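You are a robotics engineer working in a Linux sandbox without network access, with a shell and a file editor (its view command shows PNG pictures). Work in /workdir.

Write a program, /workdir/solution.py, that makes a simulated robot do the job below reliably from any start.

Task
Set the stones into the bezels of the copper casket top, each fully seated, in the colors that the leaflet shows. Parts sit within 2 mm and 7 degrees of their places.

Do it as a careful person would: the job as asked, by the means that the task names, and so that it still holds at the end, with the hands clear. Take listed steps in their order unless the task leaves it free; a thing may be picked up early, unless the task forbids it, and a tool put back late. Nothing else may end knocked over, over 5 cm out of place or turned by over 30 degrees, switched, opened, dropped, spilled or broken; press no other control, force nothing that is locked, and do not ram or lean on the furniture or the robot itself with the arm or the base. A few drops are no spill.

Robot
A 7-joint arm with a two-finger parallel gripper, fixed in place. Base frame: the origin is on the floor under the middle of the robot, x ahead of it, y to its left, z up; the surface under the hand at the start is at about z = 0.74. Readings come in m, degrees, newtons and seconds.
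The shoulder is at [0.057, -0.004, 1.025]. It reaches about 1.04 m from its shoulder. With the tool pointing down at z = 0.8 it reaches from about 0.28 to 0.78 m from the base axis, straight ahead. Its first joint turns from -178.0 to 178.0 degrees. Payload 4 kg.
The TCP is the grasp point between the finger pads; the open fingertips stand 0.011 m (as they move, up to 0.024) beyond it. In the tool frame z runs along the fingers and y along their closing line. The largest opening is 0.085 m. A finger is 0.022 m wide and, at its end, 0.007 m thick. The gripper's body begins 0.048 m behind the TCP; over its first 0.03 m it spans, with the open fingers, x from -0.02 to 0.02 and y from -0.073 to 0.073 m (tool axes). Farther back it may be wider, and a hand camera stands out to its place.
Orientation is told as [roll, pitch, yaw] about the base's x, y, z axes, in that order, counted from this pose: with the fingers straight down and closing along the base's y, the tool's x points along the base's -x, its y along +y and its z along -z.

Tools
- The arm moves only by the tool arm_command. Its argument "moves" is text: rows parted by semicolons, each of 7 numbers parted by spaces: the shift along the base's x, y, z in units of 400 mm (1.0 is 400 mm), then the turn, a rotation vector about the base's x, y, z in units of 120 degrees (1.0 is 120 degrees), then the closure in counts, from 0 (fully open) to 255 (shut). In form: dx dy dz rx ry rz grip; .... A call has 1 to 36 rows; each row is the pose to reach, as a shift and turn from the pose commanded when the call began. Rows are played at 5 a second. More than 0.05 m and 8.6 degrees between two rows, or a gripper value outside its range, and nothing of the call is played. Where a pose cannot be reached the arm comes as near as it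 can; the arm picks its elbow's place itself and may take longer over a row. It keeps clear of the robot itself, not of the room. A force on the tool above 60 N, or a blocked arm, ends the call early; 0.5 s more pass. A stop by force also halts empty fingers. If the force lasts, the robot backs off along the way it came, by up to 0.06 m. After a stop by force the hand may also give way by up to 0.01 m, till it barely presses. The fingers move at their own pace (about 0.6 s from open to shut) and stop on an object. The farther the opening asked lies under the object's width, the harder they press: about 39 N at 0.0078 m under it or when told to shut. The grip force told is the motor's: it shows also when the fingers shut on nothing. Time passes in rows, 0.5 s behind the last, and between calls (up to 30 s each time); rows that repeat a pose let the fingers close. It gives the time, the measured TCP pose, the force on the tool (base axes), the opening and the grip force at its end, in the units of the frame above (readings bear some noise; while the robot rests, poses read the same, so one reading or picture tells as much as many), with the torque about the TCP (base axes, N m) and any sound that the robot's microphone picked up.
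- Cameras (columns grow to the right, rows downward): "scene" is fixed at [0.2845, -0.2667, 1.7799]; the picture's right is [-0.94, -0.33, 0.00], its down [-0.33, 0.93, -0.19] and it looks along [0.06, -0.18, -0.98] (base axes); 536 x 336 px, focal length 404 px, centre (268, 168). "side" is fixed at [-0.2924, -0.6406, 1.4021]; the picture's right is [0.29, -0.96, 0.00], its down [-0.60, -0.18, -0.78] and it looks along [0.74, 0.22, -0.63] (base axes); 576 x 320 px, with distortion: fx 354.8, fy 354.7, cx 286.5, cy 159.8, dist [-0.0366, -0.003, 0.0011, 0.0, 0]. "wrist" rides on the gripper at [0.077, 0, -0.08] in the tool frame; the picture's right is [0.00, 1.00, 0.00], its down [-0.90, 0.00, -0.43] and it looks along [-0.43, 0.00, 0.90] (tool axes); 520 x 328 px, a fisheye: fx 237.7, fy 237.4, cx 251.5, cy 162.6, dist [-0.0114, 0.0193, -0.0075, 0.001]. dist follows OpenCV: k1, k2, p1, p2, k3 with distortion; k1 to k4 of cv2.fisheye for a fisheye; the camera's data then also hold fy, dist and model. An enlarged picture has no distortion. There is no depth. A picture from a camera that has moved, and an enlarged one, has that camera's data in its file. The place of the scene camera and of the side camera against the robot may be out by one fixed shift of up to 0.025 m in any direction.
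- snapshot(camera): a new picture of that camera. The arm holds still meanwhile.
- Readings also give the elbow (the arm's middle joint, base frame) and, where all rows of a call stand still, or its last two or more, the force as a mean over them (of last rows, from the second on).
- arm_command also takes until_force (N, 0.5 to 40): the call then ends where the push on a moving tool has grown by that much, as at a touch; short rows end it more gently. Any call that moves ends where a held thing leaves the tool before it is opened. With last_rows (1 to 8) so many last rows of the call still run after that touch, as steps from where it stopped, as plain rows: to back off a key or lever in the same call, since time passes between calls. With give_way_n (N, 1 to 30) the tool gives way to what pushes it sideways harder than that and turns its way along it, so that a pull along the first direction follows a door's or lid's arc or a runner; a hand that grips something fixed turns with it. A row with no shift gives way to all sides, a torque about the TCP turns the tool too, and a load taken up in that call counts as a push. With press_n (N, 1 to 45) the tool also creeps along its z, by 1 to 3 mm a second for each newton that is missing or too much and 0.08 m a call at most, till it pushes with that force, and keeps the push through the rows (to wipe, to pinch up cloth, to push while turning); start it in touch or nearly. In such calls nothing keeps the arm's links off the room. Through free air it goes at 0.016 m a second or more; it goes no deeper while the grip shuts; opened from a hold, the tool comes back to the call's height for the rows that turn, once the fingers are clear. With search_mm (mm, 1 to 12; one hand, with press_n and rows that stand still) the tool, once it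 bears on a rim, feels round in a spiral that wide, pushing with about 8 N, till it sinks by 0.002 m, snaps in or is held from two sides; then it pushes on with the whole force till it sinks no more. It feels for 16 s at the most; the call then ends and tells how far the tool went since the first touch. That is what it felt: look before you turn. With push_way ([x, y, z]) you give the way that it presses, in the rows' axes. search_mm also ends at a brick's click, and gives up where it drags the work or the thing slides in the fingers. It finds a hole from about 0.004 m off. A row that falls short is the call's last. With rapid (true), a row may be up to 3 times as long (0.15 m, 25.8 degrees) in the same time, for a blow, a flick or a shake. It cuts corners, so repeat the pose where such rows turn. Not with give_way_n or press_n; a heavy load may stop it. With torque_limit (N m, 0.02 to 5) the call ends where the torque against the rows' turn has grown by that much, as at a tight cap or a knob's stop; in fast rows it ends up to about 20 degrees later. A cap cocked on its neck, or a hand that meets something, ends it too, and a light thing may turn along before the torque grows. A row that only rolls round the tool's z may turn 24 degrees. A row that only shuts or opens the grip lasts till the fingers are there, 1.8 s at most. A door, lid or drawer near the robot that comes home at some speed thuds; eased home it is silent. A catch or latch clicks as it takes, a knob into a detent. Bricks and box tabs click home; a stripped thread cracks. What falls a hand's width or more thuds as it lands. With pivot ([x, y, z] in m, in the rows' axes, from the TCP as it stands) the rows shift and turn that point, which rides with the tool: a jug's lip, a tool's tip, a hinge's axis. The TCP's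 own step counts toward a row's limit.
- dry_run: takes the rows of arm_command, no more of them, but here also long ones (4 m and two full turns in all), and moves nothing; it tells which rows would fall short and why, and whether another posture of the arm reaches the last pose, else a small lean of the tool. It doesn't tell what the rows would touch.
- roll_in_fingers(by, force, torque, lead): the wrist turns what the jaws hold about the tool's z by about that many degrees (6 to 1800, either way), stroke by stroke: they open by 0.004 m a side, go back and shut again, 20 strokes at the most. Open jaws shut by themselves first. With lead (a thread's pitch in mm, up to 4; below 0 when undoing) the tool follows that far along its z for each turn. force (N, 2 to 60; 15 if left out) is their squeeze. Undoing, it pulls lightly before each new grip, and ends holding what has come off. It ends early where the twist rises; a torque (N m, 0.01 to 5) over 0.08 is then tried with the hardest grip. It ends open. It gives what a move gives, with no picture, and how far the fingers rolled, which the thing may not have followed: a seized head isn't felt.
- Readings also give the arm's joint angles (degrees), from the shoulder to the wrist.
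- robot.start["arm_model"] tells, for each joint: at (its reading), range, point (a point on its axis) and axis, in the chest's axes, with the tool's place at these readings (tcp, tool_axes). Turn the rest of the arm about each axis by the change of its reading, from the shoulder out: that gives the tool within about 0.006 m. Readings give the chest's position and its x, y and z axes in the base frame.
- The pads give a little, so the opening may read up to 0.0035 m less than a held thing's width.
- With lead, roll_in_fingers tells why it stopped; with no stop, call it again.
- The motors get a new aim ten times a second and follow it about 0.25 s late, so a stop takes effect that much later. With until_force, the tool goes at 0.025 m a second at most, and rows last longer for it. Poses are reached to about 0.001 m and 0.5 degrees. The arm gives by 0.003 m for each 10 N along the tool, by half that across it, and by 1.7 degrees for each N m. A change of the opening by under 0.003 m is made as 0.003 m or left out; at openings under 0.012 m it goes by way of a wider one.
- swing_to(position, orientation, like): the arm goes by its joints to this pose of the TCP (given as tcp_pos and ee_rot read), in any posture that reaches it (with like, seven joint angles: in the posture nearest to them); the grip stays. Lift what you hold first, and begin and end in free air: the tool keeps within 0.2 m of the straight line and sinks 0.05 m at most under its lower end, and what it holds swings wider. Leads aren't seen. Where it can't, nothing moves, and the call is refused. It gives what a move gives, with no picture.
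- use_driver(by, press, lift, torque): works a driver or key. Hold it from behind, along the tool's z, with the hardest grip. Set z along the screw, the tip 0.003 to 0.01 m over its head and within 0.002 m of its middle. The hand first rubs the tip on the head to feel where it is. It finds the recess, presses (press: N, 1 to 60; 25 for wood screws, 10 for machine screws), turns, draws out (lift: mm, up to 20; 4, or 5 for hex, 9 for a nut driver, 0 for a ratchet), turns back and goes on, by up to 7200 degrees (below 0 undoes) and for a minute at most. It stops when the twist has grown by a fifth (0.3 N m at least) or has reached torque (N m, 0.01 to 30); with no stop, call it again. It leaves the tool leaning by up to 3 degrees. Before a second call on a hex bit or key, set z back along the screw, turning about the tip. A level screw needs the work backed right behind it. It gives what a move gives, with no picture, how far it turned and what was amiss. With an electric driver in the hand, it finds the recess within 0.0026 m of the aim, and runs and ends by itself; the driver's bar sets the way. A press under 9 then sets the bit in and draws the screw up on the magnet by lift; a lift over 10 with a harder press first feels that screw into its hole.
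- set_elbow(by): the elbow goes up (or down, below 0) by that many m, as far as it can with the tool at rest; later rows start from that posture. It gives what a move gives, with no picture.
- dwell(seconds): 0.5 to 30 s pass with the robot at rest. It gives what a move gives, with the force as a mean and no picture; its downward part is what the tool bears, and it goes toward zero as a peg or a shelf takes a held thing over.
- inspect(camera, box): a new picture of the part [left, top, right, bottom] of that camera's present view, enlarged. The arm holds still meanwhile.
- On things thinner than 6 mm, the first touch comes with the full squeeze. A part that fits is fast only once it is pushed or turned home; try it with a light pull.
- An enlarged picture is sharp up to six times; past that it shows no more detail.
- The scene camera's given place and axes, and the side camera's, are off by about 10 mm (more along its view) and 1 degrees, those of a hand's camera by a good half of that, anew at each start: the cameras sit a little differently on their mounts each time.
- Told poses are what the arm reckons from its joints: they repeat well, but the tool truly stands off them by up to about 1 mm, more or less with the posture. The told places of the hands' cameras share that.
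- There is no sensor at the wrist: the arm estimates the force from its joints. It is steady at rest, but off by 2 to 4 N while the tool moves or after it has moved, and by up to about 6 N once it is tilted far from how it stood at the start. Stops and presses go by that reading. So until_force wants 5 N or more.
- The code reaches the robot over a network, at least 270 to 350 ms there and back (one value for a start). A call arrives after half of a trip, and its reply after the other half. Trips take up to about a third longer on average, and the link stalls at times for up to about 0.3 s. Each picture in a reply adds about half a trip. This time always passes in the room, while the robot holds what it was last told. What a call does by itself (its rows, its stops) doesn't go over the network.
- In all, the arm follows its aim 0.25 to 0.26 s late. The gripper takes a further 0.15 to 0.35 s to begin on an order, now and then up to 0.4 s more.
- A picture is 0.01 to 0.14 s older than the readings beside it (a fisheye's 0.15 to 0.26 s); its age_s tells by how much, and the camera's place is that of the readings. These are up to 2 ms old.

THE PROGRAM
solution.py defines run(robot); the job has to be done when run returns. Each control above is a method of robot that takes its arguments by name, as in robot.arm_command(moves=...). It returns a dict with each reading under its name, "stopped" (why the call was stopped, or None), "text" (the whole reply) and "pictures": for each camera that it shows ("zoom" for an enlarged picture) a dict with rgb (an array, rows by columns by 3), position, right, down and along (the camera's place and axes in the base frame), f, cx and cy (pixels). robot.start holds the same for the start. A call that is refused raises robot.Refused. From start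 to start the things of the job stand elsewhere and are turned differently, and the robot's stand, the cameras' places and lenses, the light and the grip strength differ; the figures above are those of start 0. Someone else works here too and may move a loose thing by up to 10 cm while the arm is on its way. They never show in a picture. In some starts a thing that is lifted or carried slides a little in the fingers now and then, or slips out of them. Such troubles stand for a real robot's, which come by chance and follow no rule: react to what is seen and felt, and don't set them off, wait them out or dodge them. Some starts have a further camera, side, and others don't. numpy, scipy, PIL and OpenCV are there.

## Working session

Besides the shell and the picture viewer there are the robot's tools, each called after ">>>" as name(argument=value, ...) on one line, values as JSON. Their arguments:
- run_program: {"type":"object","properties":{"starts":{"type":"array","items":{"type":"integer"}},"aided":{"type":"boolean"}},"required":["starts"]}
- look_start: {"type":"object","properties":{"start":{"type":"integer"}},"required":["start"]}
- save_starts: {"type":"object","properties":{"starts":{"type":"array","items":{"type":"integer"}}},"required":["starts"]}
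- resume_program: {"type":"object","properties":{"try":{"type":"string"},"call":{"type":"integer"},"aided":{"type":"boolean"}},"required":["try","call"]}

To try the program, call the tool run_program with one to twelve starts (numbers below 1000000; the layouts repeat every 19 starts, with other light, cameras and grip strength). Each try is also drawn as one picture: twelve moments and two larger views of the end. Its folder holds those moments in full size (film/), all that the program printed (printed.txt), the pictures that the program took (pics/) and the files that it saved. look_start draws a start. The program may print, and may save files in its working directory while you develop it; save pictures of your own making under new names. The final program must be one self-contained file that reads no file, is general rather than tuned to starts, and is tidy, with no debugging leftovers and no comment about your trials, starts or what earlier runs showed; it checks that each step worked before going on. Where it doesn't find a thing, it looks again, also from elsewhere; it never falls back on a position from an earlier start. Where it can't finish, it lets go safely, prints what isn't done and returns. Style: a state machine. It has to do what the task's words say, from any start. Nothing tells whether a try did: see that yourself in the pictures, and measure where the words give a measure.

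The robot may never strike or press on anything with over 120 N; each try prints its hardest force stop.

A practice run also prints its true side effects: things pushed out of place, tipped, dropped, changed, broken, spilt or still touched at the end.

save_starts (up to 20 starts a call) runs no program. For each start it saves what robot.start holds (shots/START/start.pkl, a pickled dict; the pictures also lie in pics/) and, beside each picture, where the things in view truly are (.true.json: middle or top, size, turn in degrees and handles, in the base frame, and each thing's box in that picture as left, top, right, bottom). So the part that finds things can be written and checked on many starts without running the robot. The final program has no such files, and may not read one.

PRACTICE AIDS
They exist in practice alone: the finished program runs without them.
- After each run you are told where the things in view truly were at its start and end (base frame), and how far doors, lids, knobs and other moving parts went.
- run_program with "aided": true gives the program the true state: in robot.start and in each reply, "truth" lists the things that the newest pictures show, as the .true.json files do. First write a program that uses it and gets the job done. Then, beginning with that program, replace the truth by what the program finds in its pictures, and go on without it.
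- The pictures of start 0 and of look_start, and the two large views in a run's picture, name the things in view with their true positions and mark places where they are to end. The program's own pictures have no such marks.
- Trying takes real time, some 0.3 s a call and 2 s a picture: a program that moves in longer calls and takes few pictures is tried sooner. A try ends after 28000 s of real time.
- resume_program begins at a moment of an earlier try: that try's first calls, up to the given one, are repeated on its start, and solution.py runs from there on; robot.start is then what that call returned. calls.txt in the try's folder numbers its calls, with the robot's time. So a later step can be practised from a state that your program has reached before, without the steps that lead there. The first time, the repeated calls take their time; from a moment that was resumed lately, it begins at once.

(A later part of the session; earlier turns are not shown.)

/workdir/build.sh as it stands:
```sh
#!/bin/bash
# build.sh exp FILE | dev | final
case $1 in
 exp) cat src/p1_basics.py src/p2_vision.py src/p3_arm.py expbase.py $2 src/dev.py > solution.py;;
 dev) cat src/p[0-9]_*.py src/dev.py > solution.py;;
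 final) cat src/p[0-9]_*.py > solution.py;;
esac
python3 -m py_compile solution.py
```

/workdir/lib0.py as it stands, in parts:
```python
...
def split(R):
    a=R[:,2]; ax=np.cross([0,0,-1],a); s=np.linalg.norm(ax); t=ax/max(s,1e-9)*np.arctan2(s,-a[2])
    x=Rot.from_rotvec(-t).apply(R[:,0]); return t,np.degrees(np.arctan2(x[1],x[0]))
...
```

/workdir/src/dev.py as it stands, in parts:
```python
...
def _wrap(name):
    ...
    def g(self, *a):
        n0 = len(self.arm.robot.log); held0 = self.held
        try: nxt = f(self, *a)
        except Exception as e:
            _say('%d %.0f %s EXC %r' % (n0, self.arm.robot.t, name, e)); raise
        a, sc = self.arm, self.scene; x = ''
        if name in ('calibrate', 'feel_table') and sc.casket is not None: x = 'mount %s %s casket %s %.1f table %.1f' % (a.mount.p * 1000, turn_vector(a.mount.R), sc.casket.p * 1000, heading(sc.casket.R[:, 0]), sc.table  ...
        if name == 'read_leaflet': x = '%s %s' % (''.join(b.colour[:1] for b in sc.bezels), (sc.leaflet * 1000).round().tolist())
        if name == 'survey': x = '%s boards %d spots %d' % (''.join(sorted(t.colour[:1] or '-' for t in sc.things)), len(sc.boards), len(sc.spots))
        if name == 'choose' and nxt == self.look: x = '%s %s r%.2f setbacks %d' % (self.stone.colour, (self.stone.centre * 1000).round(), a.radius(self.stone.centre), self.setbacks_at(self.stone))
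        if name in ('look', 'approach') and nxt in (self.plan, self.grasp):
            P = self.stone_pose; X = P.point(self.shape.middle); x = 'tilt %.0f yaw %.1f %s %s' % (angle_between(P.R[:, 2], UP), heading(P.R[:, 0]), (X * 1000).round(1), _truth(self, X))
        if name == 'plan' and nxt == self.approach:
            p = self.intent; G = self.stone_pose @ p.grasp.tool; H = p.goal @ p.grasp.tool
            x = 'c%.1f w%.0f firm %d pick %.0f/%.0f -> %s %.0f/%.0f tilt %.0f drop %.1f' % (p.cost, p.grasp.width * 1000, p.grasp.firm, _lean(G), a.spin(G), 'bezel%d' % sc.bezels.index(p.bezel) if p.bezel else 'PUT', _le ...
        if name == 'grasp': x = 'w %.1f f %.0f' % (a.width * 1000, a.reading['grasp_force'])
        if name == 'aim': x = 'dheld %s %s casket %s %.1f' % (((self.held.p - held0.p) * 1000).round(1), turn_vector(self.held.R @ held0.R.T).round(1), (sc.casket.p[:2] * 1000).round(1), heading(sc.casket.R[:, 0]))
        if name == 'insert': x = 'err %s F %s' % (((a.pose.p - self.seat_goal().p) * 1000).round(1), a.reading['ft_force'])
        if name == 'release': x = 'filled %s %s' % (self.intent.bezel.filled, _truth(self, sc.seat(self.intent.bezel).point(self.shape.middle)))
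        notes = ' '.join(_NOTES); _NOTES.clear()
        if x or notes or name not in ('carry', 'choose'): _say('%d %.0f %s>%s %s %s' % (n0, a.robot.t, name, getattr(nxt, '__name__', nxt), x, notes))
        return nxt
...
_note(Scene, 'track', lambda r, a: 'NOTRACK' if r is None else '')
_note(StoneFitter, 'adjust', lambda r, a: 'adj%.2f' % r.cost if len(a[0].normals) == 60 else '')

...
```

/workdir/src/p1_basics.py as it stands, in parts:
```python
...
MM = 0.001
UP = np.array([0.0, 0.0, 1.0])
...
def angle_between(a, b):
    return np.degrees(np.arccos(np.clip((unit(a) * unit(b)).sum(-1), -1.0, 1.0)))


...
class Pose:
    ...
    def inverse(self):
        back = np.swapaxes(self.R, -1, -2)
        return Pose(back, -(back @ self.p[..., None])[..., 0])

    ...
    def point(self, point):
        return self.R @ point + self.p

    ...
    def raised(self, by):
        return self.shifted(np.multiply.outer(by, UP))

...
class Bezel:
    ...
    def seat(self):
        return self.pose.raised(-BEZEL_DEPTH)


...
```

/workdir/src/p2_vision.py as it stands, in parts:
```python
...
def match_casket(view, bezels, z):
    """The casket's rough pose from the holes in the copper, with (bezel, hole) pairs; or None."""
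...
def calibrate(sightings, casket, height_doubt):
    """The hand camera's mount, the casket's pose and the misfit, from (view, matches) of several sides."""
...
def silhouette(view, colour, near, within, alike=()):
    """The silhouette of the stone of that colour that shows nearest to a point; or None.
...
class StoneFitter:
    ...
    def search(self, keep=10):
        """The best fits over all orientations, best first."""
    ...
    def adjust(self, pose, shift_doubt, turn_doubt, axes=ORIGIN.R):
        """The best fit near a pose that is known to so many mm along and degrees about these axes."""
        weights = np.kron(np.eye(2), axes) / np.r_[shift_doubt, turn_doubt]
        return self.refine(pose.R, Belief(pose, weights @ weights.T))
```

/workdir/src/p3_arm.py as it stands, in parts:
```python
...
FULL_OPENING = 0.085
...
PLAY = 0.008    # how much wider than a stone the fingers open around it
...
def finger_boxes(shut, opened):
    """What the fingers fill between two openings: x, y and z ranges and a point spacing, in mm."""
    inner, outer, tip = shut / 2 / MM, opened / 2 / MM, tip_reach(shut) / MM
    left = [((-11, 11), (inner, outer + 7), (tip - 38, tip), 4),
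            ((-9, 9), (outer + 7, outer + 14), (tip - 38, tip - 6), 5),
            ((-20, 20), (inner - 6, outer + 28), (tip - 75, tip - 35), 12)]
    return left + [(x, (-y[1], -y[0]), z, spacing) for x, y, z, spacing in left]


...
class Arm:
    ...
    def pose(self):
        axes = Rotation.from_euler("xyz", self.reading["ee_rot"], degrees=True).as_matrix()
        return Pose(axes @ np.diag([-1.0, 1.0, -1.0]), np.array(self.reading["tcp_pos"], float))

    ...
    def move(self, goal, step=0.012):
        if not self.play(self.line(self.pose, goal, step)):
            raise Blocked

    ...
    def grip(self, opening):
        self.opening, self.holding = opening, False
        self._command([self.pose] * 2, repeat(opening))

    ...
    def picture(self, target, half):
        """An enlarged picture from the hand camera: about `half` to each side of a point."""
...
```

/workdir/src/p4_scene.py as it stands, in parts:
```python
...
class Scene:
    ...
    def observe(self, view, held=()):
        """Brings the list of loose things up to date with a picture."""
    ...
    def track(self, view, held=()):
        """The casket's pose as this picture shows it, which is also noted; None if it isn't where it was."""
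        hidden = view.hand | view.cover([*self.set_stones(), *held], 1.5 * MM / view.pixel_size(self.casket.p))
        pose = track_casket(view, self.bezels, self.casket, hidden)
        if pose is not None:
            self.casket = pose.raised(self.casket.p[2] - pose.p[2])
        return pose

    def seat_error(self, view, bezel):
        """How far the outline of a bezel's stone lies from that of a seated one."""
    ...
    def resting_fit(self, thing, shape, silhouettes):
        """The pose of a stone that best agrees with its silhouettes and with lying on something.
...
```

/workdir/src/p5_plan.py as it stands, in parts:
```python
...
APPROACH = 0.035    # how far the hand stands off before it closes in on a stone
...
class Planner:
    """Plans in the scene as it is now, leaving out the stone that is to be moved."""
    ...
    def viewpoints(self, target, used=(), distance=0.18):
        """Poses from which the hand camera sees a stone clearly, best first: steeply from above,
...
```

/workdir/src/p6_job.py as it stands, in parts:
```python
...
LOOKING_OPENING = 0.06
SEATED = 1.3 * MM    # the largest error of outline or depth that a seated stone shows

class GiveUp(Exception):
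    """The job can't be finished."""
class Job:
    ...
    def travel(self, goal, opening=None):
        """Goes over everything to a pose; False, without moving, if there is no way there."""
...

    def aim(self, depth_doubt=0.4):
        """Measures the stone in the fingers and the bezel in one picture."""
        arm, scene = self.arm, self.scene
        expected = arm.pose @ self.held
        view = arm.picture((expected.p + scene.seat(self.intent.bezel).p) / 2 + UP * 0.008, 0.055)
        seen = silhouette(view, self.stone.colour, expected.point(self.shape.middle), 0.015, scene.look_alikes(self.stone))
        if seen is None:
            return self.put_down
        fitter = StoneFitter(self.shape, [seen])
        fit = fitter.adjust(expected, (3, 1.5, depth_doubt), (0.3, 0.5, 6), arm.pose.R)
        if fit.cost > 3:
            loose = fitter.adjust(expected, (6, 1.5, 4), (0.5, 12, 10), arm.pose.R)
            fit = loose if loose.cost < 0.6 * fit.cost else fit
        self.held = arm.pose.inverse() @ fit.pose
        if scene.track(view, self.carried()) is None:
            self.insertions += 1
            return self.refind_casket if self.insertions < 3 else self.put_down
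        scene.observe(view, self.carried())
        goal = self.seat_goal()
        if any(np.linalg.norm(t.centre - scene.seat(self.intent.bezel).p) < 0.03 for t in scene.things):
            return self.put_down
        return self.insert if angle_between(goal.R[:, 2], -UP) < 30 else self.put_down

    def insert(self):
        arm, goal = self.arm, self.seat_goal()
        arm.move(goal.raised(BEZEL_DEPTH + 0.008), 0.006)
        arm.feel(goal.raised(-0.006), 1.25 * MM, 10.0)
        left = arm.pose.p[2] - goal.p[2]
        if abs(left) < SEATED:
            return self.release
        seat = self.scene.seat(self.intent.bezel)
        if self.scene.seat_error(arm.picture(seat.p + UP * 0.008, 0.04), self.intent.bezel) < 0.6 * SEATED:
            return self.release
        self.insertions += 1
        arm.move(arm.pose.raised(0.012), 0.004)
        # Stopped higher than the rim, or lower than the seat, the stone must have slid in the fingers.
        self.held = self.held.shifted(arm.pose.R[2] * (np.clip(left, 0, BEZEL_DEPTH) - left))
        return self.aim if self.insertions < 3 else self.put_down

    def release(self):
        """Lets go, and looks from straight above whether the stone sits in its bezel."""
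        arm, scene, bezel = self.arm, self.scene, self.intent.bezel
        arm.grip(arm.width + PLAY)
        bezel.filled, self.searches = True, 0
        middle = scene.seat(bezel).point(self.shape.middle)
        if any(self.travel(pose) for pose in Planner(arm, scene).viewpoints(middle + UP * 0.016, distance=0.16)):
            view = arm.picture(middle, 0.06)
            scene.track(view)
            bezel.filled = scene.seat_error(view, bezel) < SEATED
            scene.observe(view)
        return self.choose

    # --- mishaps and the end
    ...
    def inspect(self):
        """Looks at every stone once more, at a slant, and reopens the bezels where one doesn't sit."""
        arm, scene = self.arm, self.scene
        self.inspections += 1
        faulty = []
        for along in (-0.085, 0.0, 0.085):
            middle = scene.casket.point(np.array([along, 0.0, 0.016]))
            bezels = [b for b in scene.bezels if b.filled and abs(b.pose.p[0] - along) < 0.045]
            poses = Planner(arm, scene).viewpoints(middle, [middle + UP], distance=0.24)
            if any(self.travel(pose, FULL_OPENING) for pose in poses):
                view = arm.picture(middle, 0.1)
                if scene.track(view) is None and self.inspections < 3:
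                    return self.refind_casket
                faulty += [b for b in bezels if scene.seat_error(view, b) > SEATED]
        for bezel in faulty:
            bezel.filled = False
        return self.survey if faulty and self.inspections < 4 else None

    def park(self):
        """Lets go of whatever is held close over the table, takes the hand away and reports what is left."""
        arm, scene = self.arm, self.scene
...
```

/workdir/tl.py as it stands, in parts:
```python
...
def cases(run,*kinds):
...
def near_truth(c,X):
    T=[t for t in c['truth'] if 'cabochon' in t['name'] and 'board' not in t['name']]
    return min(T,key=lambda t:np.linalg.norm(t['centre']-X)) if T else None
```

View /workdir/v/a.png

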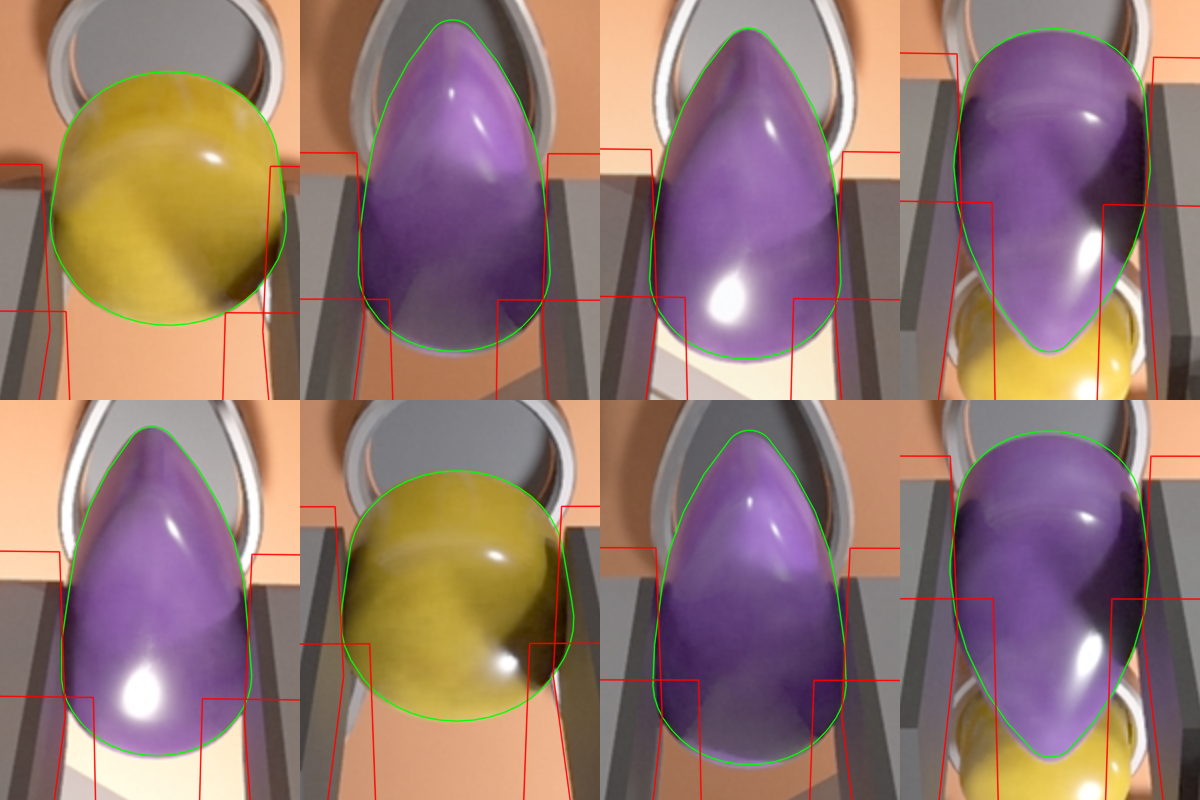

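```bash
cd /workdir; cat > ed.py <<'E'
def sub(f,a,b):
    f={'B':'src/p1_basics.py','V':'src/p2_vision.py','A':'src/p3_arm.py','S':'src/p4_scene.py','P':'src/p5_plan.py','J':'src/p6_job.py','D':'src/dev.py'}.get(f,f)
    s=open(f).read(); assert s.count(a)==1,(f,a,s.count(a)); open(f,'w').write(s.replace(a,b))
E
python3 - <<'E'
from ed import sub
sub('A','(inner - 6, outer + 28)','(0.85 * inner, outer + 28)')
sub('J','''        arm.grip(arm.width + PLAY)
        bezel.filled, self.searches = True, 0
        middle = scene.seat(bezel).point(self.shape.middle)
        if any(self.travel(pose) for pose in Planner(arm, scene).viewpoints(middle + UP * 0.016, distance=0.16)):
            view = arm.picture(middle, 0.06)
            scene.track(view)
            bezel.filled = scene.seat_error(view, bezel) < SEATED
            scene.observe(view)
        return self.choose
''','''        arm.grip(arm.width + PLAY)
        bezel.filled, self.searches = True, 0
        arm.move(arm.pose.raised(APPROACH))
        view = arm.picture(scene.seat(bezel).point(self.shape.middle), 0.06)
        scene.track(view)
        bezel.filled = scene.seat_error(view, bezel) < SEATED_OUTLINE
        scene.observe(view)
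        return self.choose
''')
sub('J','"""Lets go, and looks from straight above whether','"""Lets go, and looks whether')
sub('J','''SEATED = 1.3 * MM    # the largest error of outline or depth that a seated stone shows''','''SEATED_DEPTH = 1.3 * MM      # the largest errors of depth and of outline that a seated stone shows
SEATED_OUTLINE = 1.1 * MM''')
sub('J','abs(left) < SEATED:','abs(left) < SEATED_DEPTH:')
sub('J','< 0.6 * SEATED:','< 0.7 * SEATED_OUTLINE:')
sub('J','''        for along in (-0.085, 0.0, 0.085):
            middle = scene.casket.point(np.array([along, 0.0, 0.016]))
            bezels = [b for b in scene.bezels if b.filled and abs(b.pose.p[0] - along) < 0.045]
            poses = Planner(arm, scene).viewpoints(middle, [middle + UP], distance=0.24)
            if any(self.travel(pose, FULL_OPENING) for pose in poses):
                view = arm.picture(middle, 0.1)
                if scene.track(view) is None and self.inspections < 3:
                    return self.refind_casket
                faulty += [b for b in bezels if scene.seat_error(view, b) > SEATED]
''','''        for along in (-0.085, 0.0, 0.085):
            middle = scene.casket.point(np.array([along, 0.0, 0.016]))
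            doubted = [b for b in scene.bezels if b.filled and abs(b.pose.p[0] - along) < 0.045]
            eyes = [middle + UP]
            while doubted and len(eyes) < 3:
                poses = Planner(arm, scene).viewpoints(middle, eyes, distance=0.22)
                if not any(self.travel(pose, FULL_OPENING) for pose in poses):
                    break
                view = arm.picture(middle, 0.1)
                eyes.append(view.pose.p)
                if scene.track(view) is None and self.inspections < 3:
                    return self.refind_casket
                doubted = [b for b in doubted if scene.seat_error(view, b) > SEATED_OUTLINE]
            faulty += doubted if len(eyes) > 1 else []
''')
sub('J','''        if fit.cost > 3:
            loose = fitter.adjust(expected, (6, 1.5, 4), (0.5, 12, 10), arm.pose.R)
            fit = loose if loose.cost < 0.6 * fit.cost else fit
        self.held = arm.pose.inverse() @ fit.pose
''','''        if fit.cost > 2:
            loose = fitter.adjust(expected, (3, 1.5, 2), (0.5, 8, 10), arm.pose.R)
            fit = loose if loose.cost < 0.6 * fit.cost else fit
        if fit.cost > 5 or np.linalg.norm(fit.pose.p - expected.p) > 0.012:
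            return self.put_down
        self.held = arm.pose.inverse() @ fit.pose
''')
sub('J','def aim(self, depth_doubt=0.4):','def aim(self):')
sub('J','(3, 1.5, depth_doubt)','(3, 1.5, 0.3)')
sub('D',"if len(a[0].normals) == 60 else ''","if len(a[0].linear[0]) == 6 else ''")
sub('D',"""        n0 = len(self.arm.robot.log); held0 = self.held
""","""        n0 = len(self.arm.robot.log); held0 = self.held
        if self.arm.robot.t > 1300: raise GiveUp('dev time limit')
""")
E
cat > t3.py <<'E'
exec(open('tl.py').read())
for run in ('008_start7','008_start13'):
  sg=[]
  for c,j,v in cases(run,'calibrate'):
    m=match_casket(v,j.scene.bezels,j.scene.casket.p[2]); sg.append((v,m[1])); cas=m[0]
  mo,ca,mis=calibrate(sg,cas,0.01); print(run,mo.p*1000,ca.p*1000,mis*1000)
  z=next(cases(run,'look'))[1].scene.casket.p[2]
  mo,ca,mis=calibrate(sg,ca.raised(z-ca.p[2]),0.0001); print(run,mo.p*1000,ca.p*1000,mis*1000)
  S=[]; last=0; out=[]
  for c,j,v in cases(run,'look'):
    v.pose=v.told@mo
    if c['n']-last>3: S=[]
    last=c['n']
    s=silhouette(v,j.stone.colour,j.stone.centre,0.02); T=near_truth(c,j.stone.centre)
    if s is None: continue
    S.append(s)
    if len(S)==2:
        f,lead=j.scene.resting_fit(j.stone,j.shape,S); out.append('%d/%.0f %.2f %.2f'%(T['tilt'],angle_between(f.pose.R[:,2],UP),f.cost,lead))
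  print(*out,sep=' | ')
E
python3 t3.py
```

```text
008_start7 [ 1.191 -0.567 -4.457] [ 610.98  -155.555  766.032] 0.30136172239359793
008_start7 [ 1.239 -0.912 -3.984] [ 610.997 -155.555  765.441] 0.28040105937272664
0/0 0.69 1.55 | 0/0 0.36 1.05 | 0/0 0.57 1.30 | 0/0 0.48 0.39 | 0/0 0.50 0.81 | 90/90 0.69 0.66 | 0/0 0.46 1.35 | 0/0 0.46 1.44 | 0/0 0.44 0.63 | 0/0 0.39 1.85 | 0/0 0.54 1.16 | 0/0 0.38 1.10 | 0/3 0.44 1.11 | 0/0 0.46 1.05 | 0/0 0.48 0.83 | 0/0 0.56 1.32 | 0/0 0.36 0.77 | 90/90 0.59 0.88 | 0/0 0.49 1.16 | 0/0 0.48 1.15 | 0/0 0.54 0.78
008_start13 [-0.43   4.618  6.645] [ 425.867 -422.629  765.618] 0.1912220793359527
008_start13 [-0.424  4.559  6.727] [ 425.868 -422.634  765.521] 0.18548724362145208
0/0 0.83 2.45 | 0/0 0.30 1.31 | 0/0 0.49 0.98 | 0/0 0.39 1.05 | 0/0 0.44 1.39 | 0/0 0.35 1.67 | 0/0 0.32 1.71 | 0/0 0.46 0.98 | 0/4 0.51 1.71 | 0/0 0.41 1.07 | 0/0 0.39 1.59 | 0/0 0.42 1.87 | 90/89 0.69 1.09 | 0/0 0.35 1.30 | 136/137 0.86 0.50 | 0/0 0.39 1.82 | 136/137 0.60 0.62
```

```bash
cd /workdir; python3 - <<'E'
from ed import sub
sub('J',"                error = arm.pose.p[2] - touch.p[2]\n","                error = arm.pose.p[2] - touch.p[2] + PAD_GIVE\n")
sub('A',"PAD_HALF = 0.011\n","PAD_HALF = 0.011\nPAD_GIVE = 0.3 * MM\n")
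E
./build.sh dev; python3 -c "import solution"; rm -rf runs/002* runs/003*
```

```text
(no output)
```

>>> run_program(starts=[7,13,5,10], aided=true)

```text
start 7: the program ran to its end; ended at 677 s after 399 calls; force stops 0; side effects: none; picture: runs/009_start7/film.png
truly, at the start (base frame, m): copper casket top middle [0.611, -0.155, 0.753], turned -91.0 degrees; yellow round cabochon middle [0.66, 0.214, 0.757], turned 38.0 degrees; purple teardrop cabochon middle [0.724, 0.177, 0.757], turned -102.0 degrees; purple teardrop cabochon middle [0.607, -0.484, 0.757], turned 164.0 degrees; purple teardrop cabochon middle [0.471, 0.156, 0.748], turned -96.0 degrees; purple teardrop cabochon middle [0.662, -0.488, 0.757], turned -104.0 degrees; purple teardrop cabochon middle [0.364, -0.439, 0.748], turned -78.0 degrees; green leaf cabochon middle [0.457, -0.485, 0.748], turned 75.0 degrees; green leaf cabochon middle [0.488, 0.04, 0.748], turned 24.0 degrees; green leaf cabochon middle [0.573, 0.074, 0.757], turned 169.0 degrees; green leaf cabochon middle [0.631, -0.417, 0.757], turned -6.0 degrees; red square cabochon middle [0.614, 0.231, 0.757], turned -36.0 degrees; blue square cabochon middle [0.389, 0.101, 0.748], turned 68.0 degrees; red square cabochon middle [0.555, -0.509, 0.757], turned -43.0 degrees; blue square cabochon middle [0.643, 0.088, 0.757], turned 30.0 degrees; black square cabochon middle [0.545, -0.344, 0.757], turned 22.0 degrees
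truly, at the end (base frame, m): copper casket top middle [0.611, -0.155, 0.753], turned -91.0 degrees; yellow round cabochon middle [0.612, -0.154, 0.769], turned 36.0 degrees; purple teardrop cabochon middle [0.656, -0.155, 0.769], turned 1.0 degrees; purple teardrop cabochon middle [0.577, -0.128, 0.769], turned 143.0 degrees; purple teardrop cabochon middle [0.576, -0.18, 0.769], turned -145.0 degrees; purple teardrop cabochon middle [0.625, -0.197, 0.769], turned -73.0 degrees; purple teardrop cabochon middle [0.626, -0.113, 0.769], turned 71.0 degrees; green leaf cabochon middle [0.638, -0.062, 0.769], turned -115.0 degrees; green leaf cabochon middle [0.587, -0.247, 0.769], turned 64.0 degrees; green leaf cabochon middle [0.634, -0.248, 0.769], turned 115.0 degrees; green leaf cabochon middle [0.589, -0.061, 0.769], turned 114.0 degrees; red square cabochon middle [0.548, -0.055, 0.769], turned -93.0 degrees; blue square cabochon middle [0.676, -0.254, 0.769], turned -1.0 degrees; red square cabochon middle [0.544, -0.252, 0.769], turned 87.0 degrees; blue square cabochon middle [0.68, -0.058, 0.769], turned -3.0 degrees; black square cabochon middle [0.545, -0.344, 0.757], turned 22.0 degrees

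start 13: the program ran to its end; ended at 1310 s after 784 calls; force stops 0; side effects: none; picture: runs/009_start13/film.png
truly, at the start (base frame, m): copper casket top middle [0.425, -0.422, 0.753], turned -137.0 degrees; yellow round cabochon middle [0.555, -0.285, 0.757], turned 124.0 degrees; purple teardrop cabochon middle [0.744, -0.255, 0.757], turned -106.0 degrees; purple teardrop cabochon middle [0.235, -0.774, 0.749], turned 156.0 degrees; purple teardrop cabochon middle [0.498, -0.101, 0.748], turned -173.0 degrees; purple teardrop cabochon middle [0.287, -0.717, 0.757], turned -56.0 degrees; purple teardrop cabochon middle [0.13, -0.418, 0.748], turned 141.0 degrees; green leaf cabochon middle [0.102, -0.448, 0.748], turned 149.0 degrees; green leaf cabochon middle [0.416, -0.142, 0.748], turned 66.0 degrees; green leaf cabochon middle [0.692, -0.279, 0.757], turned 46.0 degrees; green leaf cabochon middle [0.315, -0.554, 0.757], turned -40.0 degrees; red square cabochon middle [0.663, -0.251, 0.757], turned -29.0 degrees; blue square cabochon middle [0.516, -0.044, 0.748], turned -146.0 degrees; red square cabochon middle [0.133, -0.68, 0.749], turned 29.0 degrees; blue square cabochon middle [0.602, -0.397, 0.748], turned 53.0 degrees; cabochon board middle [0.649, -0.25, 0.744], turned -135.0 degrees
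truly, at the end (base frame, m): copper casket top middle [0.425, -0.422, 0.753], turned -137.0 degrees; yellow round cabochon middle [0.426, -0.422, 0.769], turned 79.0 degrees; purple teardrop cabochon middle [0.456, -0.455, 0.769], turned -47.0 degrees; purple teardrop cabochon middle [-0.174, -0.614, 0.749], turned 148.0 degrees; purple teardrop cabochon middle [0.383, -0.414, 0.769], turned 169.0 degrees; purple teardrop cabochon middle [0.404, -0.461, 0.769], turned -120.0 degrees; purple teardrop cabochon middle [0.421, -0.378, 0.769], turned 97.0 degrees; green leaf cabochon middle [0.102, -0.448, 0.748], turned 149.0 degrees; green leaf cabochon middle [0.416, -0.142, 0.748], turned 66.0 degrees; green leaf cabochon middle [0.692, -0.279, 0.757], turned 46.0 degrees; green leaf cabochon middle [0.315, -0.554, 0.757], turned -40.0 degrees; red square cabochon middle [0.663, -0.251, 0.757], turned -29.0 degrees; blue square cabochon middle [0.516, -0.044, 0.748], turned -146.0 degrees; red square cabochon middle [0.133, -0.68, 0.749], turned 29.0 degrees; blue square cabochon middle [0.602, -0.397, 0.748], turned 53.0 degrees; black square cabochon middle [0.251, -0.52, 0.757], turned -25.0 degrees
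Giving up: dev time limit.
Not done: no purple stone is seated in a teardrop bezel.
Not done: no green stone is seated in a leaf bezel.
Not done: no green stone is seated in a leaf bezel.
Not done: no green stone is seated in a leaf bezel.
Not done: no green stone is seated in a leaf bezel.
Not done: no blue stone is seated in a square bezel.
Not done: no blue stone is seated in a square bezel.
Not done: no red stone is seated in a square bezel.
Not done: no red stone is seated in a square bezel.

start 5: the program ran to its end; ended at 1180 s after 666 calls; force stops 0; side effects: none; picture: runs/009_start5/film.png
truly, at the start (base frame, m): copper casket top middle [0.436, -0.422, 0.753], turned -135.0 degrees; yellow round cabochon middle [0.668, -0.24, 0.757], turned -22.0 degrees; purple teardrop cabochon middle [0.527, -0.281, 0.757], turned 16.0 degrees; purple teardrop cabochon middle [0.324, -0.665, 0.757], turned 168.0 degrees; purple teardrop cabochon middle [0.381, -0.114, 0.748], turned 15.0 degrees; purple teardrop cabochon middle [0.238, -0.656, 0.757], turned -177.0 degrees; purple teardrop cabochon middle [0.075, -0.55, 0.748], turned 37.0 degrees; green leaf cabochon middle [0.206, -0.565, 0.757], turned 156.0 degrees; green leaf cabochon middle [0.559, -0.152, 0.755], turned -80.0 degrees; green leaf cabochon middle [0.608, -0.214, 0.757], turned -92.0 degrees; green leaf cabochon middle [0.311, -0.5, 0.749], turned -57.0 degrees; red square cabochon middle [0.732, -0.209, 0.757], turned -19.0 degrees; blue square cabochon middle [0.473, -0.112, 0.748], turned 12.0 degrees; red square cabochon middle [0.155, -0.698, 0.749], turned 137.0 degrees; blue square cabochon middle [0.679, -0.312, 0.757], turned 106.0 degrees; black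 square cabochon middle [0.248, -0.523, 0.757], turned -23.0 degrees
truly, at the end (base frame, m): copper casket top middle [0.436, -0.422, 0.753], turned -135.0 degrees; yellow round cabochon middle [0.437, -0.423, 0.769], turned -65.0 degrees; purple teardrop cabochon middle [0.469, -0.454, 0.769], turned -45.0 degrees; purple teardrop cabochon middle [0.43, -0.38, 0.769], turned 99.0 degrees; purple teardrop cabochon middle [0.417, -0.462, 0.769], turned -117.0 degrees; purple teardrop cabochon middle [0.394, -0.416, 0.769], turned 171.0 degrees; purple teardrop cabochon middle [0.477, -0.403, 0.769], turned 27.0 degrees; green leaf cabochon middle [0.388, -0.506, 0.769], turned 68.0 degrees; green leaf cabochon middle [0.486, -0.34, 0.769], turned -109.0 degrees; green leaf cabochon middle [0.52, -0.374, 0.769], turned 21.0 degrees; green leaf cabochon middle [0.354, -0.472, 0.769], turned -159.0 degrees; red square cabochon middle [0.321, -0.445, 0.769], turned 43.0 degrees; blue square cabochon middle [0.553, -0.401, 0.769], turned -47.0 degrees; red square cabochon middle [0.46, -0.307, 0.769], turned 44.0 degrees; blue square cabochon middle [0.414, -0.539, 0.769], turned -135.0 degrees; black square cabochon middle [0.244, -0.525, 0.757], turned -22.0 degrees

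start 10: the program ran to its end; ended at 969 s after 587 calls; force stops 0; side effects: none; picture: runs/009_start10/film.png
truly, at the start (base frame, m): copper casket top middle [0.397, -0.451, 0.753], turned 40.0 degrees; yellow round cabochon middle [0.556, -0.367, 0.757], turned -4.0 degrees; purple teardrop cabochon middle [0.701, -0.239, 0.757], turned -39.0 degrees; purple teardrop cabochon middle [0.213, -0.841, 0.748], turned 127.0 degrees; purple teardrop cabochon middle [0.572, -0.101, 0.748], turned 63.0 degrees; purple teardrop cabochon middle [0.304, -0.765, 0.757], turned 94.0 degrees; purple teardrop cabochon middle [0.21, -0.508, 0.748], turned 149.0 degrees; green leaf cabochon middle [0.144, -0.494, 0.748], turned 109.0 degrees; green leaf cabochon middle [0.473, -0.168, 0.748], turned -129.0 degrees; green leaf cabochon middle [0.662, -0.403, 0.757], turned 168.0 degrees; green leaf cabochon middle [0.287, -0.697, 0.757], turned -38.0 degrees; red square cabochon middle [0.582, -0.29, 0.757], turned 75.0 degrees; blue square cabochon middle [0.589, -0.156, 0.748], turned 18.0 degrees; red square cabochon middle [0.176, -0.685, 0.757], turned -171.0 degrees; blue square cabochon middle [0.661, -0.271, 0.757], turned -13.0 degrees; cabochon board middle [0.641, -0.319, 0.744], turned -138.0 degrees
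truly, at the end (base frame, m): copper casket top middle [0.398, -0.452, 0.753], turned 40.0 degrees; yellow round cabochon middle [0.397, -0.451, 0.769], turned -59.0 degrees; purple teardrop cabochon middle [0.4, -0.494, 0.769], turned -86.0 degrees; purple teardrop cabochon middle [0.356, -0.467, 0.769], turned -158.0 degrees; purple teardrop cabochon middle [0.44, -0.462, 0.769], turned -14.0 degrees; purple teardrop cabochon middle [0.421, -0.414, 0.769], turned 58.0 degrees; purple teardrop cabochon middle [0.369, -0.417, 0.769], turned 130.0 degrees; green leaf cabochon middle [0.31, -0.492, 0.769], turned -164.0 degrees; green leaf cabochon middle [0.453, -0.373, 0.769], turned -115.0 degrees; green leaf cabochon middle [0.34, -0.529, 0.769], turned 66.0 degrees; green leaf cabochon middle [0.484, -0.41, 0.769], turned 16.0 degrees; red square cabochon middle [0.364, -0.564, 0.769], turned 128.0 degrees; blue square cabochon middle [0.279, -0.462, 0.769], turned -50.0 degrees; red square cabochon middle [0.514, -0.439, 0.769], turned -49.0 degrees; blue square cabochon middle [0.43, -0.338, 0.769], turned 41.0 degrees; black square cabochon middle [0.248, -0.593, 0.757], turned -23.0 degrees
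```

```bash
cd /workdir
cat > an.py <<'E'
import sys,re,glob
for d in sys.argv[1:]:
  for f in sorted(glob.glob(f'/workdir/runs/{d}*/log.txt')):
    print('==',f.split('/')[-2]); L=open(f).read().split('\n'); se=[];adj=[];left=[];lead=[]
    for l in L:
        l=re.sub(r' +',' ',l); ok=False
        m=re.match(r'\d+ \d+ (\w+)>(\w+)',l)
        if m:
            k=m[1]+'>'+m[2]
            if k=='choose>look': ok='setbacks 0' in l; cur=l.split('look ')[1]
            elif k=='look>plan':
                t=re.search(r'plan tilt (\d+)',l); T=re.search(r'tilt (\d+)\]',l); fs=re.findall(r'fit\(([\d.]+),([\d.inf-]+)\)',l)
                ok=int(t[1])<3 and len(fs)<=4 and (not T or int(T[1])<3)
                l=re.sub(r'(fit\(\S+ ?)+','%d fits, best lead %s'%(len(fs),max(fs,key=lambda x:min(float(x[1]),1)-float(x[0])/2)),l)+' '+cur.split()[0]
            elif k=='plan>approach': ok='bezel' in l and float(re.search(r' c([\d.]+)',l)[1])<4
            elif k in('approach>grasp',): a=re.findall(r'adj([\d.]+)',l); ok=float(a[0])<2
            elif k in('grasp>carry','grasp>put_down','put_down>choose','find_casket>read_leaflet','feel_table>choose','calibrate>survey','choose>inspect'): ok=True
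            elif k=='read_leaflet>calibrate': ok='ypppppggggbbrr' in l
            elif k=='survey>feel_table': ok='--bbggggppppprry boards 2' in l and '---' not in l
            elif k=='aim>insert':
                a=re.findall(r'adj([\d.]+)',l); dh=[float(x) for x in re.search(r'dheld \[(.*?)\]',l)[1].split()]; adj.append(float(a[0])); ok=float(a[0])<2 and max(map(abs,dh))<2.5
            elif k=='insert>release': e=float(re.search(r'err \[(.*?)\]',l)[1].split()[2]); left.append(e); ok=abs(e)<1.1
            elif k=='release>choose': s=float(re.search(r'se([\d.inf-]+)',l.split('filled')[1].replace('False',''))[1]); se.append(s); ok='True' in l and s<0.8 and 'NOTRACK' not in l
            elif k=='inspect>None': s=[float(x) for x in re.findall(r' se([\d.inf-]+)',l)]; l='%s n %d max %s'%(l[:22],len(s),sorted(s)[-3:])
        if not ok and l.strip(): print(l[:200])
    print('se max %.2f adj max %.2f left %.1f..%.1f'%(max(se,default=0),max(adj,default=0),min(left,default=0),max(left,default=0)))
E
python3 an.py 009_start7 009_start5 009_start10
```

```text
== 009_start7
25 50 survey>feel_table ---bbggggppppprry boards 2 spots 209 
94 158 plan>approach c12.7 w34 firm 1 pick -23/25 -> PUT -23/1 tilt 0 drop 1.1 
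95 164 approach>survey 
97 182 survey>choose --bbggggppprr boards 2 spots 205 
176 295 aim>insert dheld [ 0.7 -1.4 0.1] [0. 0.1 2.5] casket [ 612.2 -154.8] -91.5 adj2.62 adj2.21
197 334 aim>insert dheld [-0.5 -0.5 0.1] [ 0. -0. 1.7] casket [ 611.4 -154.9] -91.2 adj2.54 adj1.97
198 342 insert>aim err [ 0. -0.4 13.4] F [-0.2, -0.4, -3.2] se5.53
202 342 aim>insert dheld [1.3 0.5 0.1] [0. 0. 1.4] casket [ 611. -155.5] -91.3 adj2.87 adj2.34
203 349 insert>aim err [-0.2 -0.5 13.6] F [0.2, -0.6, -3.4] se5.08
207 349 aim>insert dheld [-1. -0.1 0.1] [-0. 0. -0.2] casket [ 611. -155.4] -91.3 adj2.71 adj2.23
208 357 insert>put_down err [ 0.4 0.3 13.3] F [0.5, -2.5, -3.5] se5.02
229 390 aim>insert dheld [ 0.7 -0.8 0.1] [-0.1 0.3 4.9] casket [ 610.3 -155.7] -91.5 adj2.68 adj1.87
230 398 insert>aim err [ 0.3 -0.6 16.4] F [-0.2, -1.3, -1.8] se3.59
234 398 aim>insert dheld [-0.4 -0.1 0.1] [-0. 0.1 0.6] casket [ 610.7 -155.4] -91.4 adj2.39 adj2.01
235 405 insert>aim err [-0.1 0.2 15.4] F [0.5, -2.4, -2.6] se3.51
239 405 aim>insert dheld [-0.6 0.8 0. ] [ 0. 0. -2.9] casket [ 610.8 -155.3] -91.4 adj2.82 adj2.15
240 412 insert>put_down err [-0.4 -0. 13.8] F [0.5, -0.5, -4.6] se4.34
263 449 aim>insert dheld [ 0.2 -0.9 0.1] [-0. 0.1 4.2] casket [ 610.2 -155.7] -91.5 adj2.42 adj1.79
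264 457 insert>aim err [-0.5 0.4 15.5] F [0.3, -1.9, -2.9] se3.98
268 457 aim>insert dheld [-0.1 0.7 0.1] [ 0. 0.1 -0.2] casket [ 610.5 -155.7] -91.4 adj2.45 adj1.69
269 462 insert>release err [0.1 0.7 1.2] F [0.5, -1.1, -1.2] 
271 465 release>choose filled True T[gre d[-0. -1. 0.5] yaw 114 tilt 0] se0.81
286 492 insert>aim err [ 0.7 -0.1 14.8] F [0.5, -0.2, -1.6] se2.31
291 499 insert>aim err [ 0.5 -0. 12.9] F [-0.2, -1.1, -1.6] se1.26
298 508 release>choose filled True T[gre d[-1.2 -1.3 0.5] yaw 64 tilt 0] se1.04
301 514 look>plan tilt 3 yaw 74.0 [ 456.8 -486.1 749.2] T[gre d[-0.2 -1.1 1.2] yaw 75 tilt 0] 1 fits, best lead ('0.39', '0.87') green
368 625 release>choose filled True T[blu d[-0. -0.5 0.5] yaw -1 tilt 0] NOTRACK se0.80
391 673 inspect>None s n 17 max [0.98, 0.99, 3.47]
cpu 25
se max 1.04 adj max 2.87 left -0.9..1.2
== 009_start5
18 42 survey>feel_table --bbggggppppprry boards 3 spots 200 
69 124 approach>survey 
72 142 survey>choose --bbggggpppprr boards 3 spots 197 
152 290 look>plan tilt 134 yaw 123.3 [ 310.8 -499.3 749.6] T[gre d[-0.2 0.7 0.6] yaw -57 tilt 134] 10 fits, best lead ('0.67', '0.35') green
163 290 plan>approach c25.0 w41 firm 1 pick -15/-74 -> PUT 30/95 tilt 90 drop 3.5 
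167 305 grasp>choose w 49.7 f 0 
183 327 aim>insert dheld [0.4 0.8 0.1] [-0. -0. -1.1] casket [ 435.8 -421.7] -134.4 adj2.34 adj1.70
184 335 insert>aim err [ 0.4 -0.1 15. ] F [-0.4, 0.9, -0.8] se3.22
 STOP stopped in row 12: the held thing left the tool; the commanded pose is now the measured one []
204 363 carry EXC Slipped()
205 365 after_slip>survey 
206 379 survey>choose --bbgggrr boards 3 spots 218 
233 433 look>plan tilt 28 yaw 99.9 [ 558.3 -151.4 755.2] T[gre d[-0.7 0.6 0.2] yaw -80 tilt 28] 10 fits, best lead ('0.70', '0.57') green
250 447 aim>insert dheld [-0.5 1.7 0.2] [ 0.1 0.5 -0.9] casket [ 437.4 -422.6] -134.4 adj2.91 adj1.94
251 455 insert>aim err [ 0.5 -0.2 15.7] F [-0.8, 0.8, -0.4] se2.93
255 455 aim>insert dheld [ 0.1 -0.2 5.7] [0.1 7.8 4.4] casket [ 437.4 -422.7] -134.4 adj2.41 adj1.44
256 463 insert>aim err [ 0.7 2.6 12.3] F [-0.6, 1.5, -1.1] se3.61
260 463 aim>put_down dheld [1.1 0.2 3.8] [ 0.1 10.1 -0.8] casket [ 437.5 -422.8] -134.5 adj3.11 adj1.26
279 502 insert>aim err [-0.1 -0.2 14.9] F [0.2, 0.1, -0.8] se2.03
283 502 aim>insert dheld [ 0.4 -1.3 5.6] [0.1 7.8 5.1] casket [ 436. -421.4] -134.1 adj2.74 adj1.61
286 512 release>choose filled False T[gre d[-2.9 0.8 -2.1] yaw 25 tilt 14] se1.94
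289 528 look>plan tilt 12 yaw 24.3 [ 355.6 -471.8 772.2] T[gre d[-1.4 0.2 0.2] yaw 25 tilt 14] 10 fits, best lead ('1.95', '0.31') green
300 535 approach>choose adj3.27
302 535 choose>look green [ 356. -470. 770.] r0.56 setbacks 1 
302 551 look>plan tilt 9 yaw 23.3 [ 355.7 -471.8 772.4] T[gre d[-1.3 0.2 0.4] yaw 25 tilt 14] 10 fits, best lead ('1.94', '0.34') green
313 558 approach>grasp tilt 9 yaw 23.3 [ 355.7 -471.8 772.4] T[gre d[-1.3 0.2 0.4] yaw 25 tilt 14] adj4.54
320 578 insert>aim err [ 0.4 0. 15. ] F [0.3, 0.8, -1.7] se1.35
325 583 insert>release err [0.1 0. 1.1] F [-0.2, 1.0, 0.6] 
327 587 release>choose filled True T[gre d[-0.4 0.4 0.9] yaw -109 tilt 0] se0.83
330 587 choose>look green [ 304. -505. 749.] r0.56 setbacks 1 
330 602 look>plan tilt 154 yaw 46.6 [ 304.7 -503.3 752. ] T[gre d[-0.3 -0.3 1. ] yaw -131 tilt 158] 10 fits, best lead ('1.22', '0.52') green
340 602 plan>approach c32.5 w21 firm 0 pick -8/-64 -> PUT 0/37 tilt 148 drop 1.1 
352 635 look>plan tilt 135 yaw 121.2 [ -23.8 -588.8 750.2] T[gre d[0.2 0.2 1.2] yaw -60 tilt 134] 4 fits, best lead ('0.47', '0.96') green
358 635 plan>approach c22.8 w41 firm 1 pick -30/-42 -> PUT 15/-74 tilt 91 drop 1.3 
361 652 grasp>choose w 49.7 f 0 
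366 652 choose>look green [ -25. -589. 749.] r0.60 setbacks 1 
366 654 look>survey 
368 669 survey>choose --bbgrr boards 3 spots 207 
378 681 look>plan tilt 178 yaw -162.1 [ -59.3 -619.9 749. ] T[gre d[0.7 0.1 1. ] yaw -163 tilt 180] 1 fits, best lead ('0.63', '1.72') green
382 681 plan>approach c26.5 w40 firm 1 pick 28/-151 -> PUT -60/96 tilt 90 drop 1.1 
383 686 approach>grasp tilt 178 yaw -162.1 [ -59.3 -619.9 749. ] T[gre d[0.7 0.1 1. ] yaw -163 tilt 180] adj2.27
397 716 look>plan tilt 88 yaw 90.6 [ 22. -557.5 750. ] T[gre d[0. 0.5 1. ] yaw 90 tilt 90] 1 fits, best lead ('0.42', '1.04') green
402 716 plan>approach c14.8 w41 firm 1 pick 23/109 -> PUT -60/5 tilt 16 drop 1.1 
405 729 grasp>choose w 48.8 f 0 
410 729 choose>look green [ 22. -557. 749.] r0.56 setbacks 1 
410 732 look>survey 
412 747 survey>choose --bbgrr boards 3 spots 209 
422 757 look>plan tilt 89 yaw 16.3 [ 35.5 -538.6 749.8] T[gre d[ 0.5 -0.6 0.8] yaw 16 tilt 90] 1 fits, best lead ('0.56', '1.14') green
426 757 plan>approach c14.7 w41 firm 1 pick 22/4 -> PUT -60/-5 tilt 16 drop 1.1 
429 770 grasp>choose w 49.1 f 0 
434 770 choose>look green [ 36. -539. 749.] r0.54 setbacks 1 
434 773 look>survey 
436 786 survey>choose --bbgrr boards 3 spots 211 
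446 786 choose>look green [ 34. -567. 749.] r0.57 setbacks 2 
446 795 look>plan tilt 89 yaw 156.0 [ 35.7 -566. 749.8] T[gre d[ 0.7 -0. 0.8] yaw 155 tilt 90] 1 fits, best lead ('0.52', '1.08') green
450 795 plan>approach c15.2 w41 firm 1 pick -53/-6 -> PUT 26/-90 tilt 18 drop 1.1 
482 874 look>plan tilt 38 yaw 49.4 [ 156.6 -695.6 751.3] T[red d[1.6 2.4 2.3] yaw 137 tilt 134] 10 fits, best lead ('0.94', '0.10') red
504 899 insert>aim err [ 0.1 0.3 14.5] F [-0.1, -0.5, -0.9] se1.28
508 899 aim>refind_casket dheld [0.5 0.7 0.1] [0. 0. 3.1] casket [ 437.6 -422.6] -134.4 adj0.87 NOTRACK
509 903 refind_casket>carry 
514 914 insert>put_down err [ 0.7 -0.3 14.1] F [0.9, 0.8, 0.1] se0.89
 STOP stopped in row 11: the held thing left the tool; the commanded pose is now the measured one []
518 918 put_down EXC Slipped()
519 919 after_slip>survey 
520 938 survey>choose --bbrr boards 3 spots 214 
531 948 look>plan tilt 91 yaw -102.2 [ 413.2 -225.8 749. ] T[red d[-0.8 1.2 -0. ] yaw -88 tilt 90] 4 fits, best lead ('0.85', '1.40') red
537 948 plan>approach c15.3 w18 firm 1 pick 24/-145 -> PUT -60/-0 tilt 8 drop 1.2 
600 1061 aim>refind_casket dheld [-0.1 0.6 -0. ] [ 0. 0. -1.5] casket [ 437. -424.6] -133.9 adj0.68 NOTRACK
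601 1064 refind_casket>carry 
605 1069 aim>refind_casket dheld [-0.3 0.3 0. ] [-0.1 0. -1.5] casket [ 436.7 -422.8] -134.4 adj1.33 NOTRACK
606 1072 refind_casket>carry 
610 1076 aim>put_down dheld [0.2 0.4 0.1] [-0. -0. 1.9] casket [ 436.7 -422.6] -134.4 adj1.26 NOTRACK
648 1154 insert>aim err [-0.1 0.1 13.7] F [0.7, 0.3, -1.1] se0.82
653 1160 insert>release err [ 0.1 -0.1 1.1] F [0.6, 0.6, 2.4] 
658 1176 inspect>None  n 17 max [0.58, 0.71, 1.78]
cpu 52
se max 1.94 adj max 2.91 left -0.8..1.1
== 009_start10
24 47 survey>feel_table ------bbggggppppprry boards 2 spots 177 
107 193 look>plan tilt 15 yaw 125.1 [ 213.9 -843.5 750.6] T[pur d[ 0.9 -2.5 2.6] yaw 127 tilt 180] 7 fits, best lead ('1.23', '0.92') purple
115 193 plan>approach c15.5 w33 firm 0 pick -52/-38 -> PUT -45/4 tilt 13 drop 1.3 
129 228 look>plan tilt 176 yaw 91.4 [ 16.6 -644.4 749.1] T[pur d[-0.4 -0.4 1.1] yaw 90 tilt 180] 4 fits, best lead ('0.77', '2.20') purple
137 228 plan>approach c24.5 w34 firm 1 pick 26/-84 -> PUT -60/88 tilt 90 drop 2.6 
150 263 look>plan tilt 90 yaw -103.4 [ -52.8 -581.7 749.2] T[pur d[-0.8 -0.7 0.2] yaw -104 tilt 90] 1 fits, best lead ('1.00', '0.84') purple
155 263 plan>approach c16.6 w34 firm 1 pick 30/72 -> PUT -49/1 tilt 19 drop 4.8 
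217 366 aim>insert dheld [-0.4 -1.2 0.1] [0. 0. 2.4] casket [ 397.7 -451. ] 39.6 adj2.83 adj2.35
220 376 release>choose filled True T[gre d[1.3 0.1 1. ] yaw 66 tilt 0] se0.94
235 403 insert>release err [-0.6 0.1 -1.4] F [-2.1, 0.5, 7.9] se0.53
254 429 aim>insert dheld [-0.5 -0.2 0.2] [-0. 0.1 1.1] casket [ 397.4 -450.7] 39.5 adj2.85 adj1.77
292 501 insert>aim err [-0.1 -0.5 15.9] F [-0.2, -0.6, -0.9] se3.14
296 501 aim>refind_casket dheld [-0.9 1.4 -0. ] [ 0. -0. -9.] casket [ 397.3 -450.8] 39.9 adj0.56 NOTRACK
297 504 refind_casket>carry 
319 544 insert>aim err [ 1.1 -0.5 14.7] F [0.4, 0.3, -1.4] se1.49
323 544 aim>refind_casket dheld [-0.2 0.4 -0. ] [ 0. -0. -1.3] casket [ 397.1 -450.4] 39.8 adj1.12 NOTRACK
324 548 refind_casket>carry 
346 592 insert>aim err [ 0.7 0.3 15.6] F [-0.6, -0.7, -0.5] se2.42
373 646 inspect>survey se0.27 se3.56 se2.13 se2.52 se0.40 se2.03 se0.69 se0.26 se1.77 se0.80 se1.03 se0.68 se0.69 se0.35 se1.00 se0.49 se2.06 se0.19 se1.51 se0.48 se0.30 se0.72
385 659 survey>choose ----g boards 2 spots 210 
395 673 look>plan tilt 5 yaw 12.7 [ 309.9 -492.7 770.4] T[gre d[-0.1 -0.7 1.4] yaw -165 tilt 0] 7 fits, best lead ('1.18', '0.25') green
 STOP stopped in row 2: the held thing left the tool; the commanded pose is now the measured one []
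407 685 grasp>choose w 26.0 f 0 
412 685 choose>look green [ 310. -493. 770.] r0.55 setbacks 1 
412 693 look>plan tilt 9 yaw 10.8 [ 308.9 -492.6 770.5] T[gre d[-1.1 -0.6 1.5] yaw -166 tilt 0] 4 fits, best lead ('1.78', '0.75') green
 STOP stopped in row 6: the held thing left the tool; the commanded pose is now the measured one []
424 704 carry EXC Slipped()
425 705 after_slip>survey 
426 720 survey>choose --g boards 2 spots 210 
436 739 look>plan tilt 51 yaw 60.4 [ 307.3 -458.7 772.6] T[gre d[ 2.3 -1.7 2.6] yaw -119 tilt 134] 10 fits, best lead ('1.45', '0.25') green
447 739 plan>approach c13.8 w40 firm 1 pick -1/36 -> PUT -53/4 tilt 0 drop 1.6 
460 768 look>plan tilt 179 yaw 173.0 [ 17.1 -587.8 749.4] T[gre d[0.1 0.2 1.4] yaw 173 tilt 180] 1 fits, best lead ('0.95', '2.31') green
465 768 plan>approach c24.1 w40 firm 1 pick -59/-3 -> PUT 30/87 tilt 90 drop 2.3 
479 798 look>plan tilt 90 yaw 74.3 [ -88.8 -621.3 749.7] T[gre d[-0.8 -0.3 0.7] yaw -106 tilt 90] 1 fits, best lead ('0.69', '0.71') green
483 798 plan>approach c15.1 w39 firm 1 pick 8/-92 -> PUT -60/4 tilt 23 drop 2.2 
486 815 grasp>choose w 47.2 f 0 
491 815 choose>look green [ -88. -621. 749.] r0.64 setbacks 1 
491 820 look>plan tilt 88 yaw 75.6 [ -82.8 -602.7 750.4] T[gre d[ 0.2 -0.7 1.4] yaw -105 tilt 90] 1 fits, best lead ('0.47', '0.82') green
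495 820 plan>approach c14.4 w41 firm 1 pick 23/-105 -> PUT -60/4 tilt 16 drop 1.1 
498 834 grasp>choose w 49.2 f 0 
503 834 choose>look green [ -82. -602. 749.] r0.62 setbacks 2 
503 840 look>plan tilt 90 yaw 150.5 [ -92.5 -596.6 749.6] T[gre d[ 0.5 -0.6 0.6] yaw -29 tilt 90] 1 fits, best lead ('0.23', '1.28') green
507 840 plan>approach c15.0 w40 firm 1 pick 7/-15 -> PUT -60/4 tilt 23 drop 2.2 
510 855 grasp>choose w 48.0 f 0 
515 855 choose>look green [ -93. -596. 749.] r0.62 setbacks 2 
515 860 look>plan tilt 89 yaw 147.8 [-111.2 -584.2 750. ] T[gre d[-0.2 -1.2 1. ] yaw 148 tilt 90] 1 fits, best lead ('0.44', '0.87') green
519 860 plan>approach c14.9 w40 firm 1 pick 14/-16 -> PUT -60/4 tilt 15 drop 1.9 
 STOP stopped in row 12: the held thing left the tool; the commanded pose is now the measured one []
526 873 put_down EXC Slipped()
528 875 after_slip>survey 
529 887 survey>choose --g boards 2 spots 204 
540 899 look>plan tilt 91 yaw 111.3 [-136.2 -614.5 749.9] T[gre d[-0.2 -0.5 0.9] yaw 111 tilt 90] 1 fits, best lead ('0.42', '0.87') green
544 899 plan>approach c15.0 w40 firm 1 pick 8/-51 -> PUT -60/4 tilt 23 drop 2.2 
572 950 release>choose filled True T[gre d[-0.3 -0.5 1. ] yaw -164 tilt 0] se0.81
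575 965 inspect>None s n 19 max [1.17, 1.51, 1.55]
cpu 41
se max 0.94 adj max 2.85 left -1.4..0.3
```

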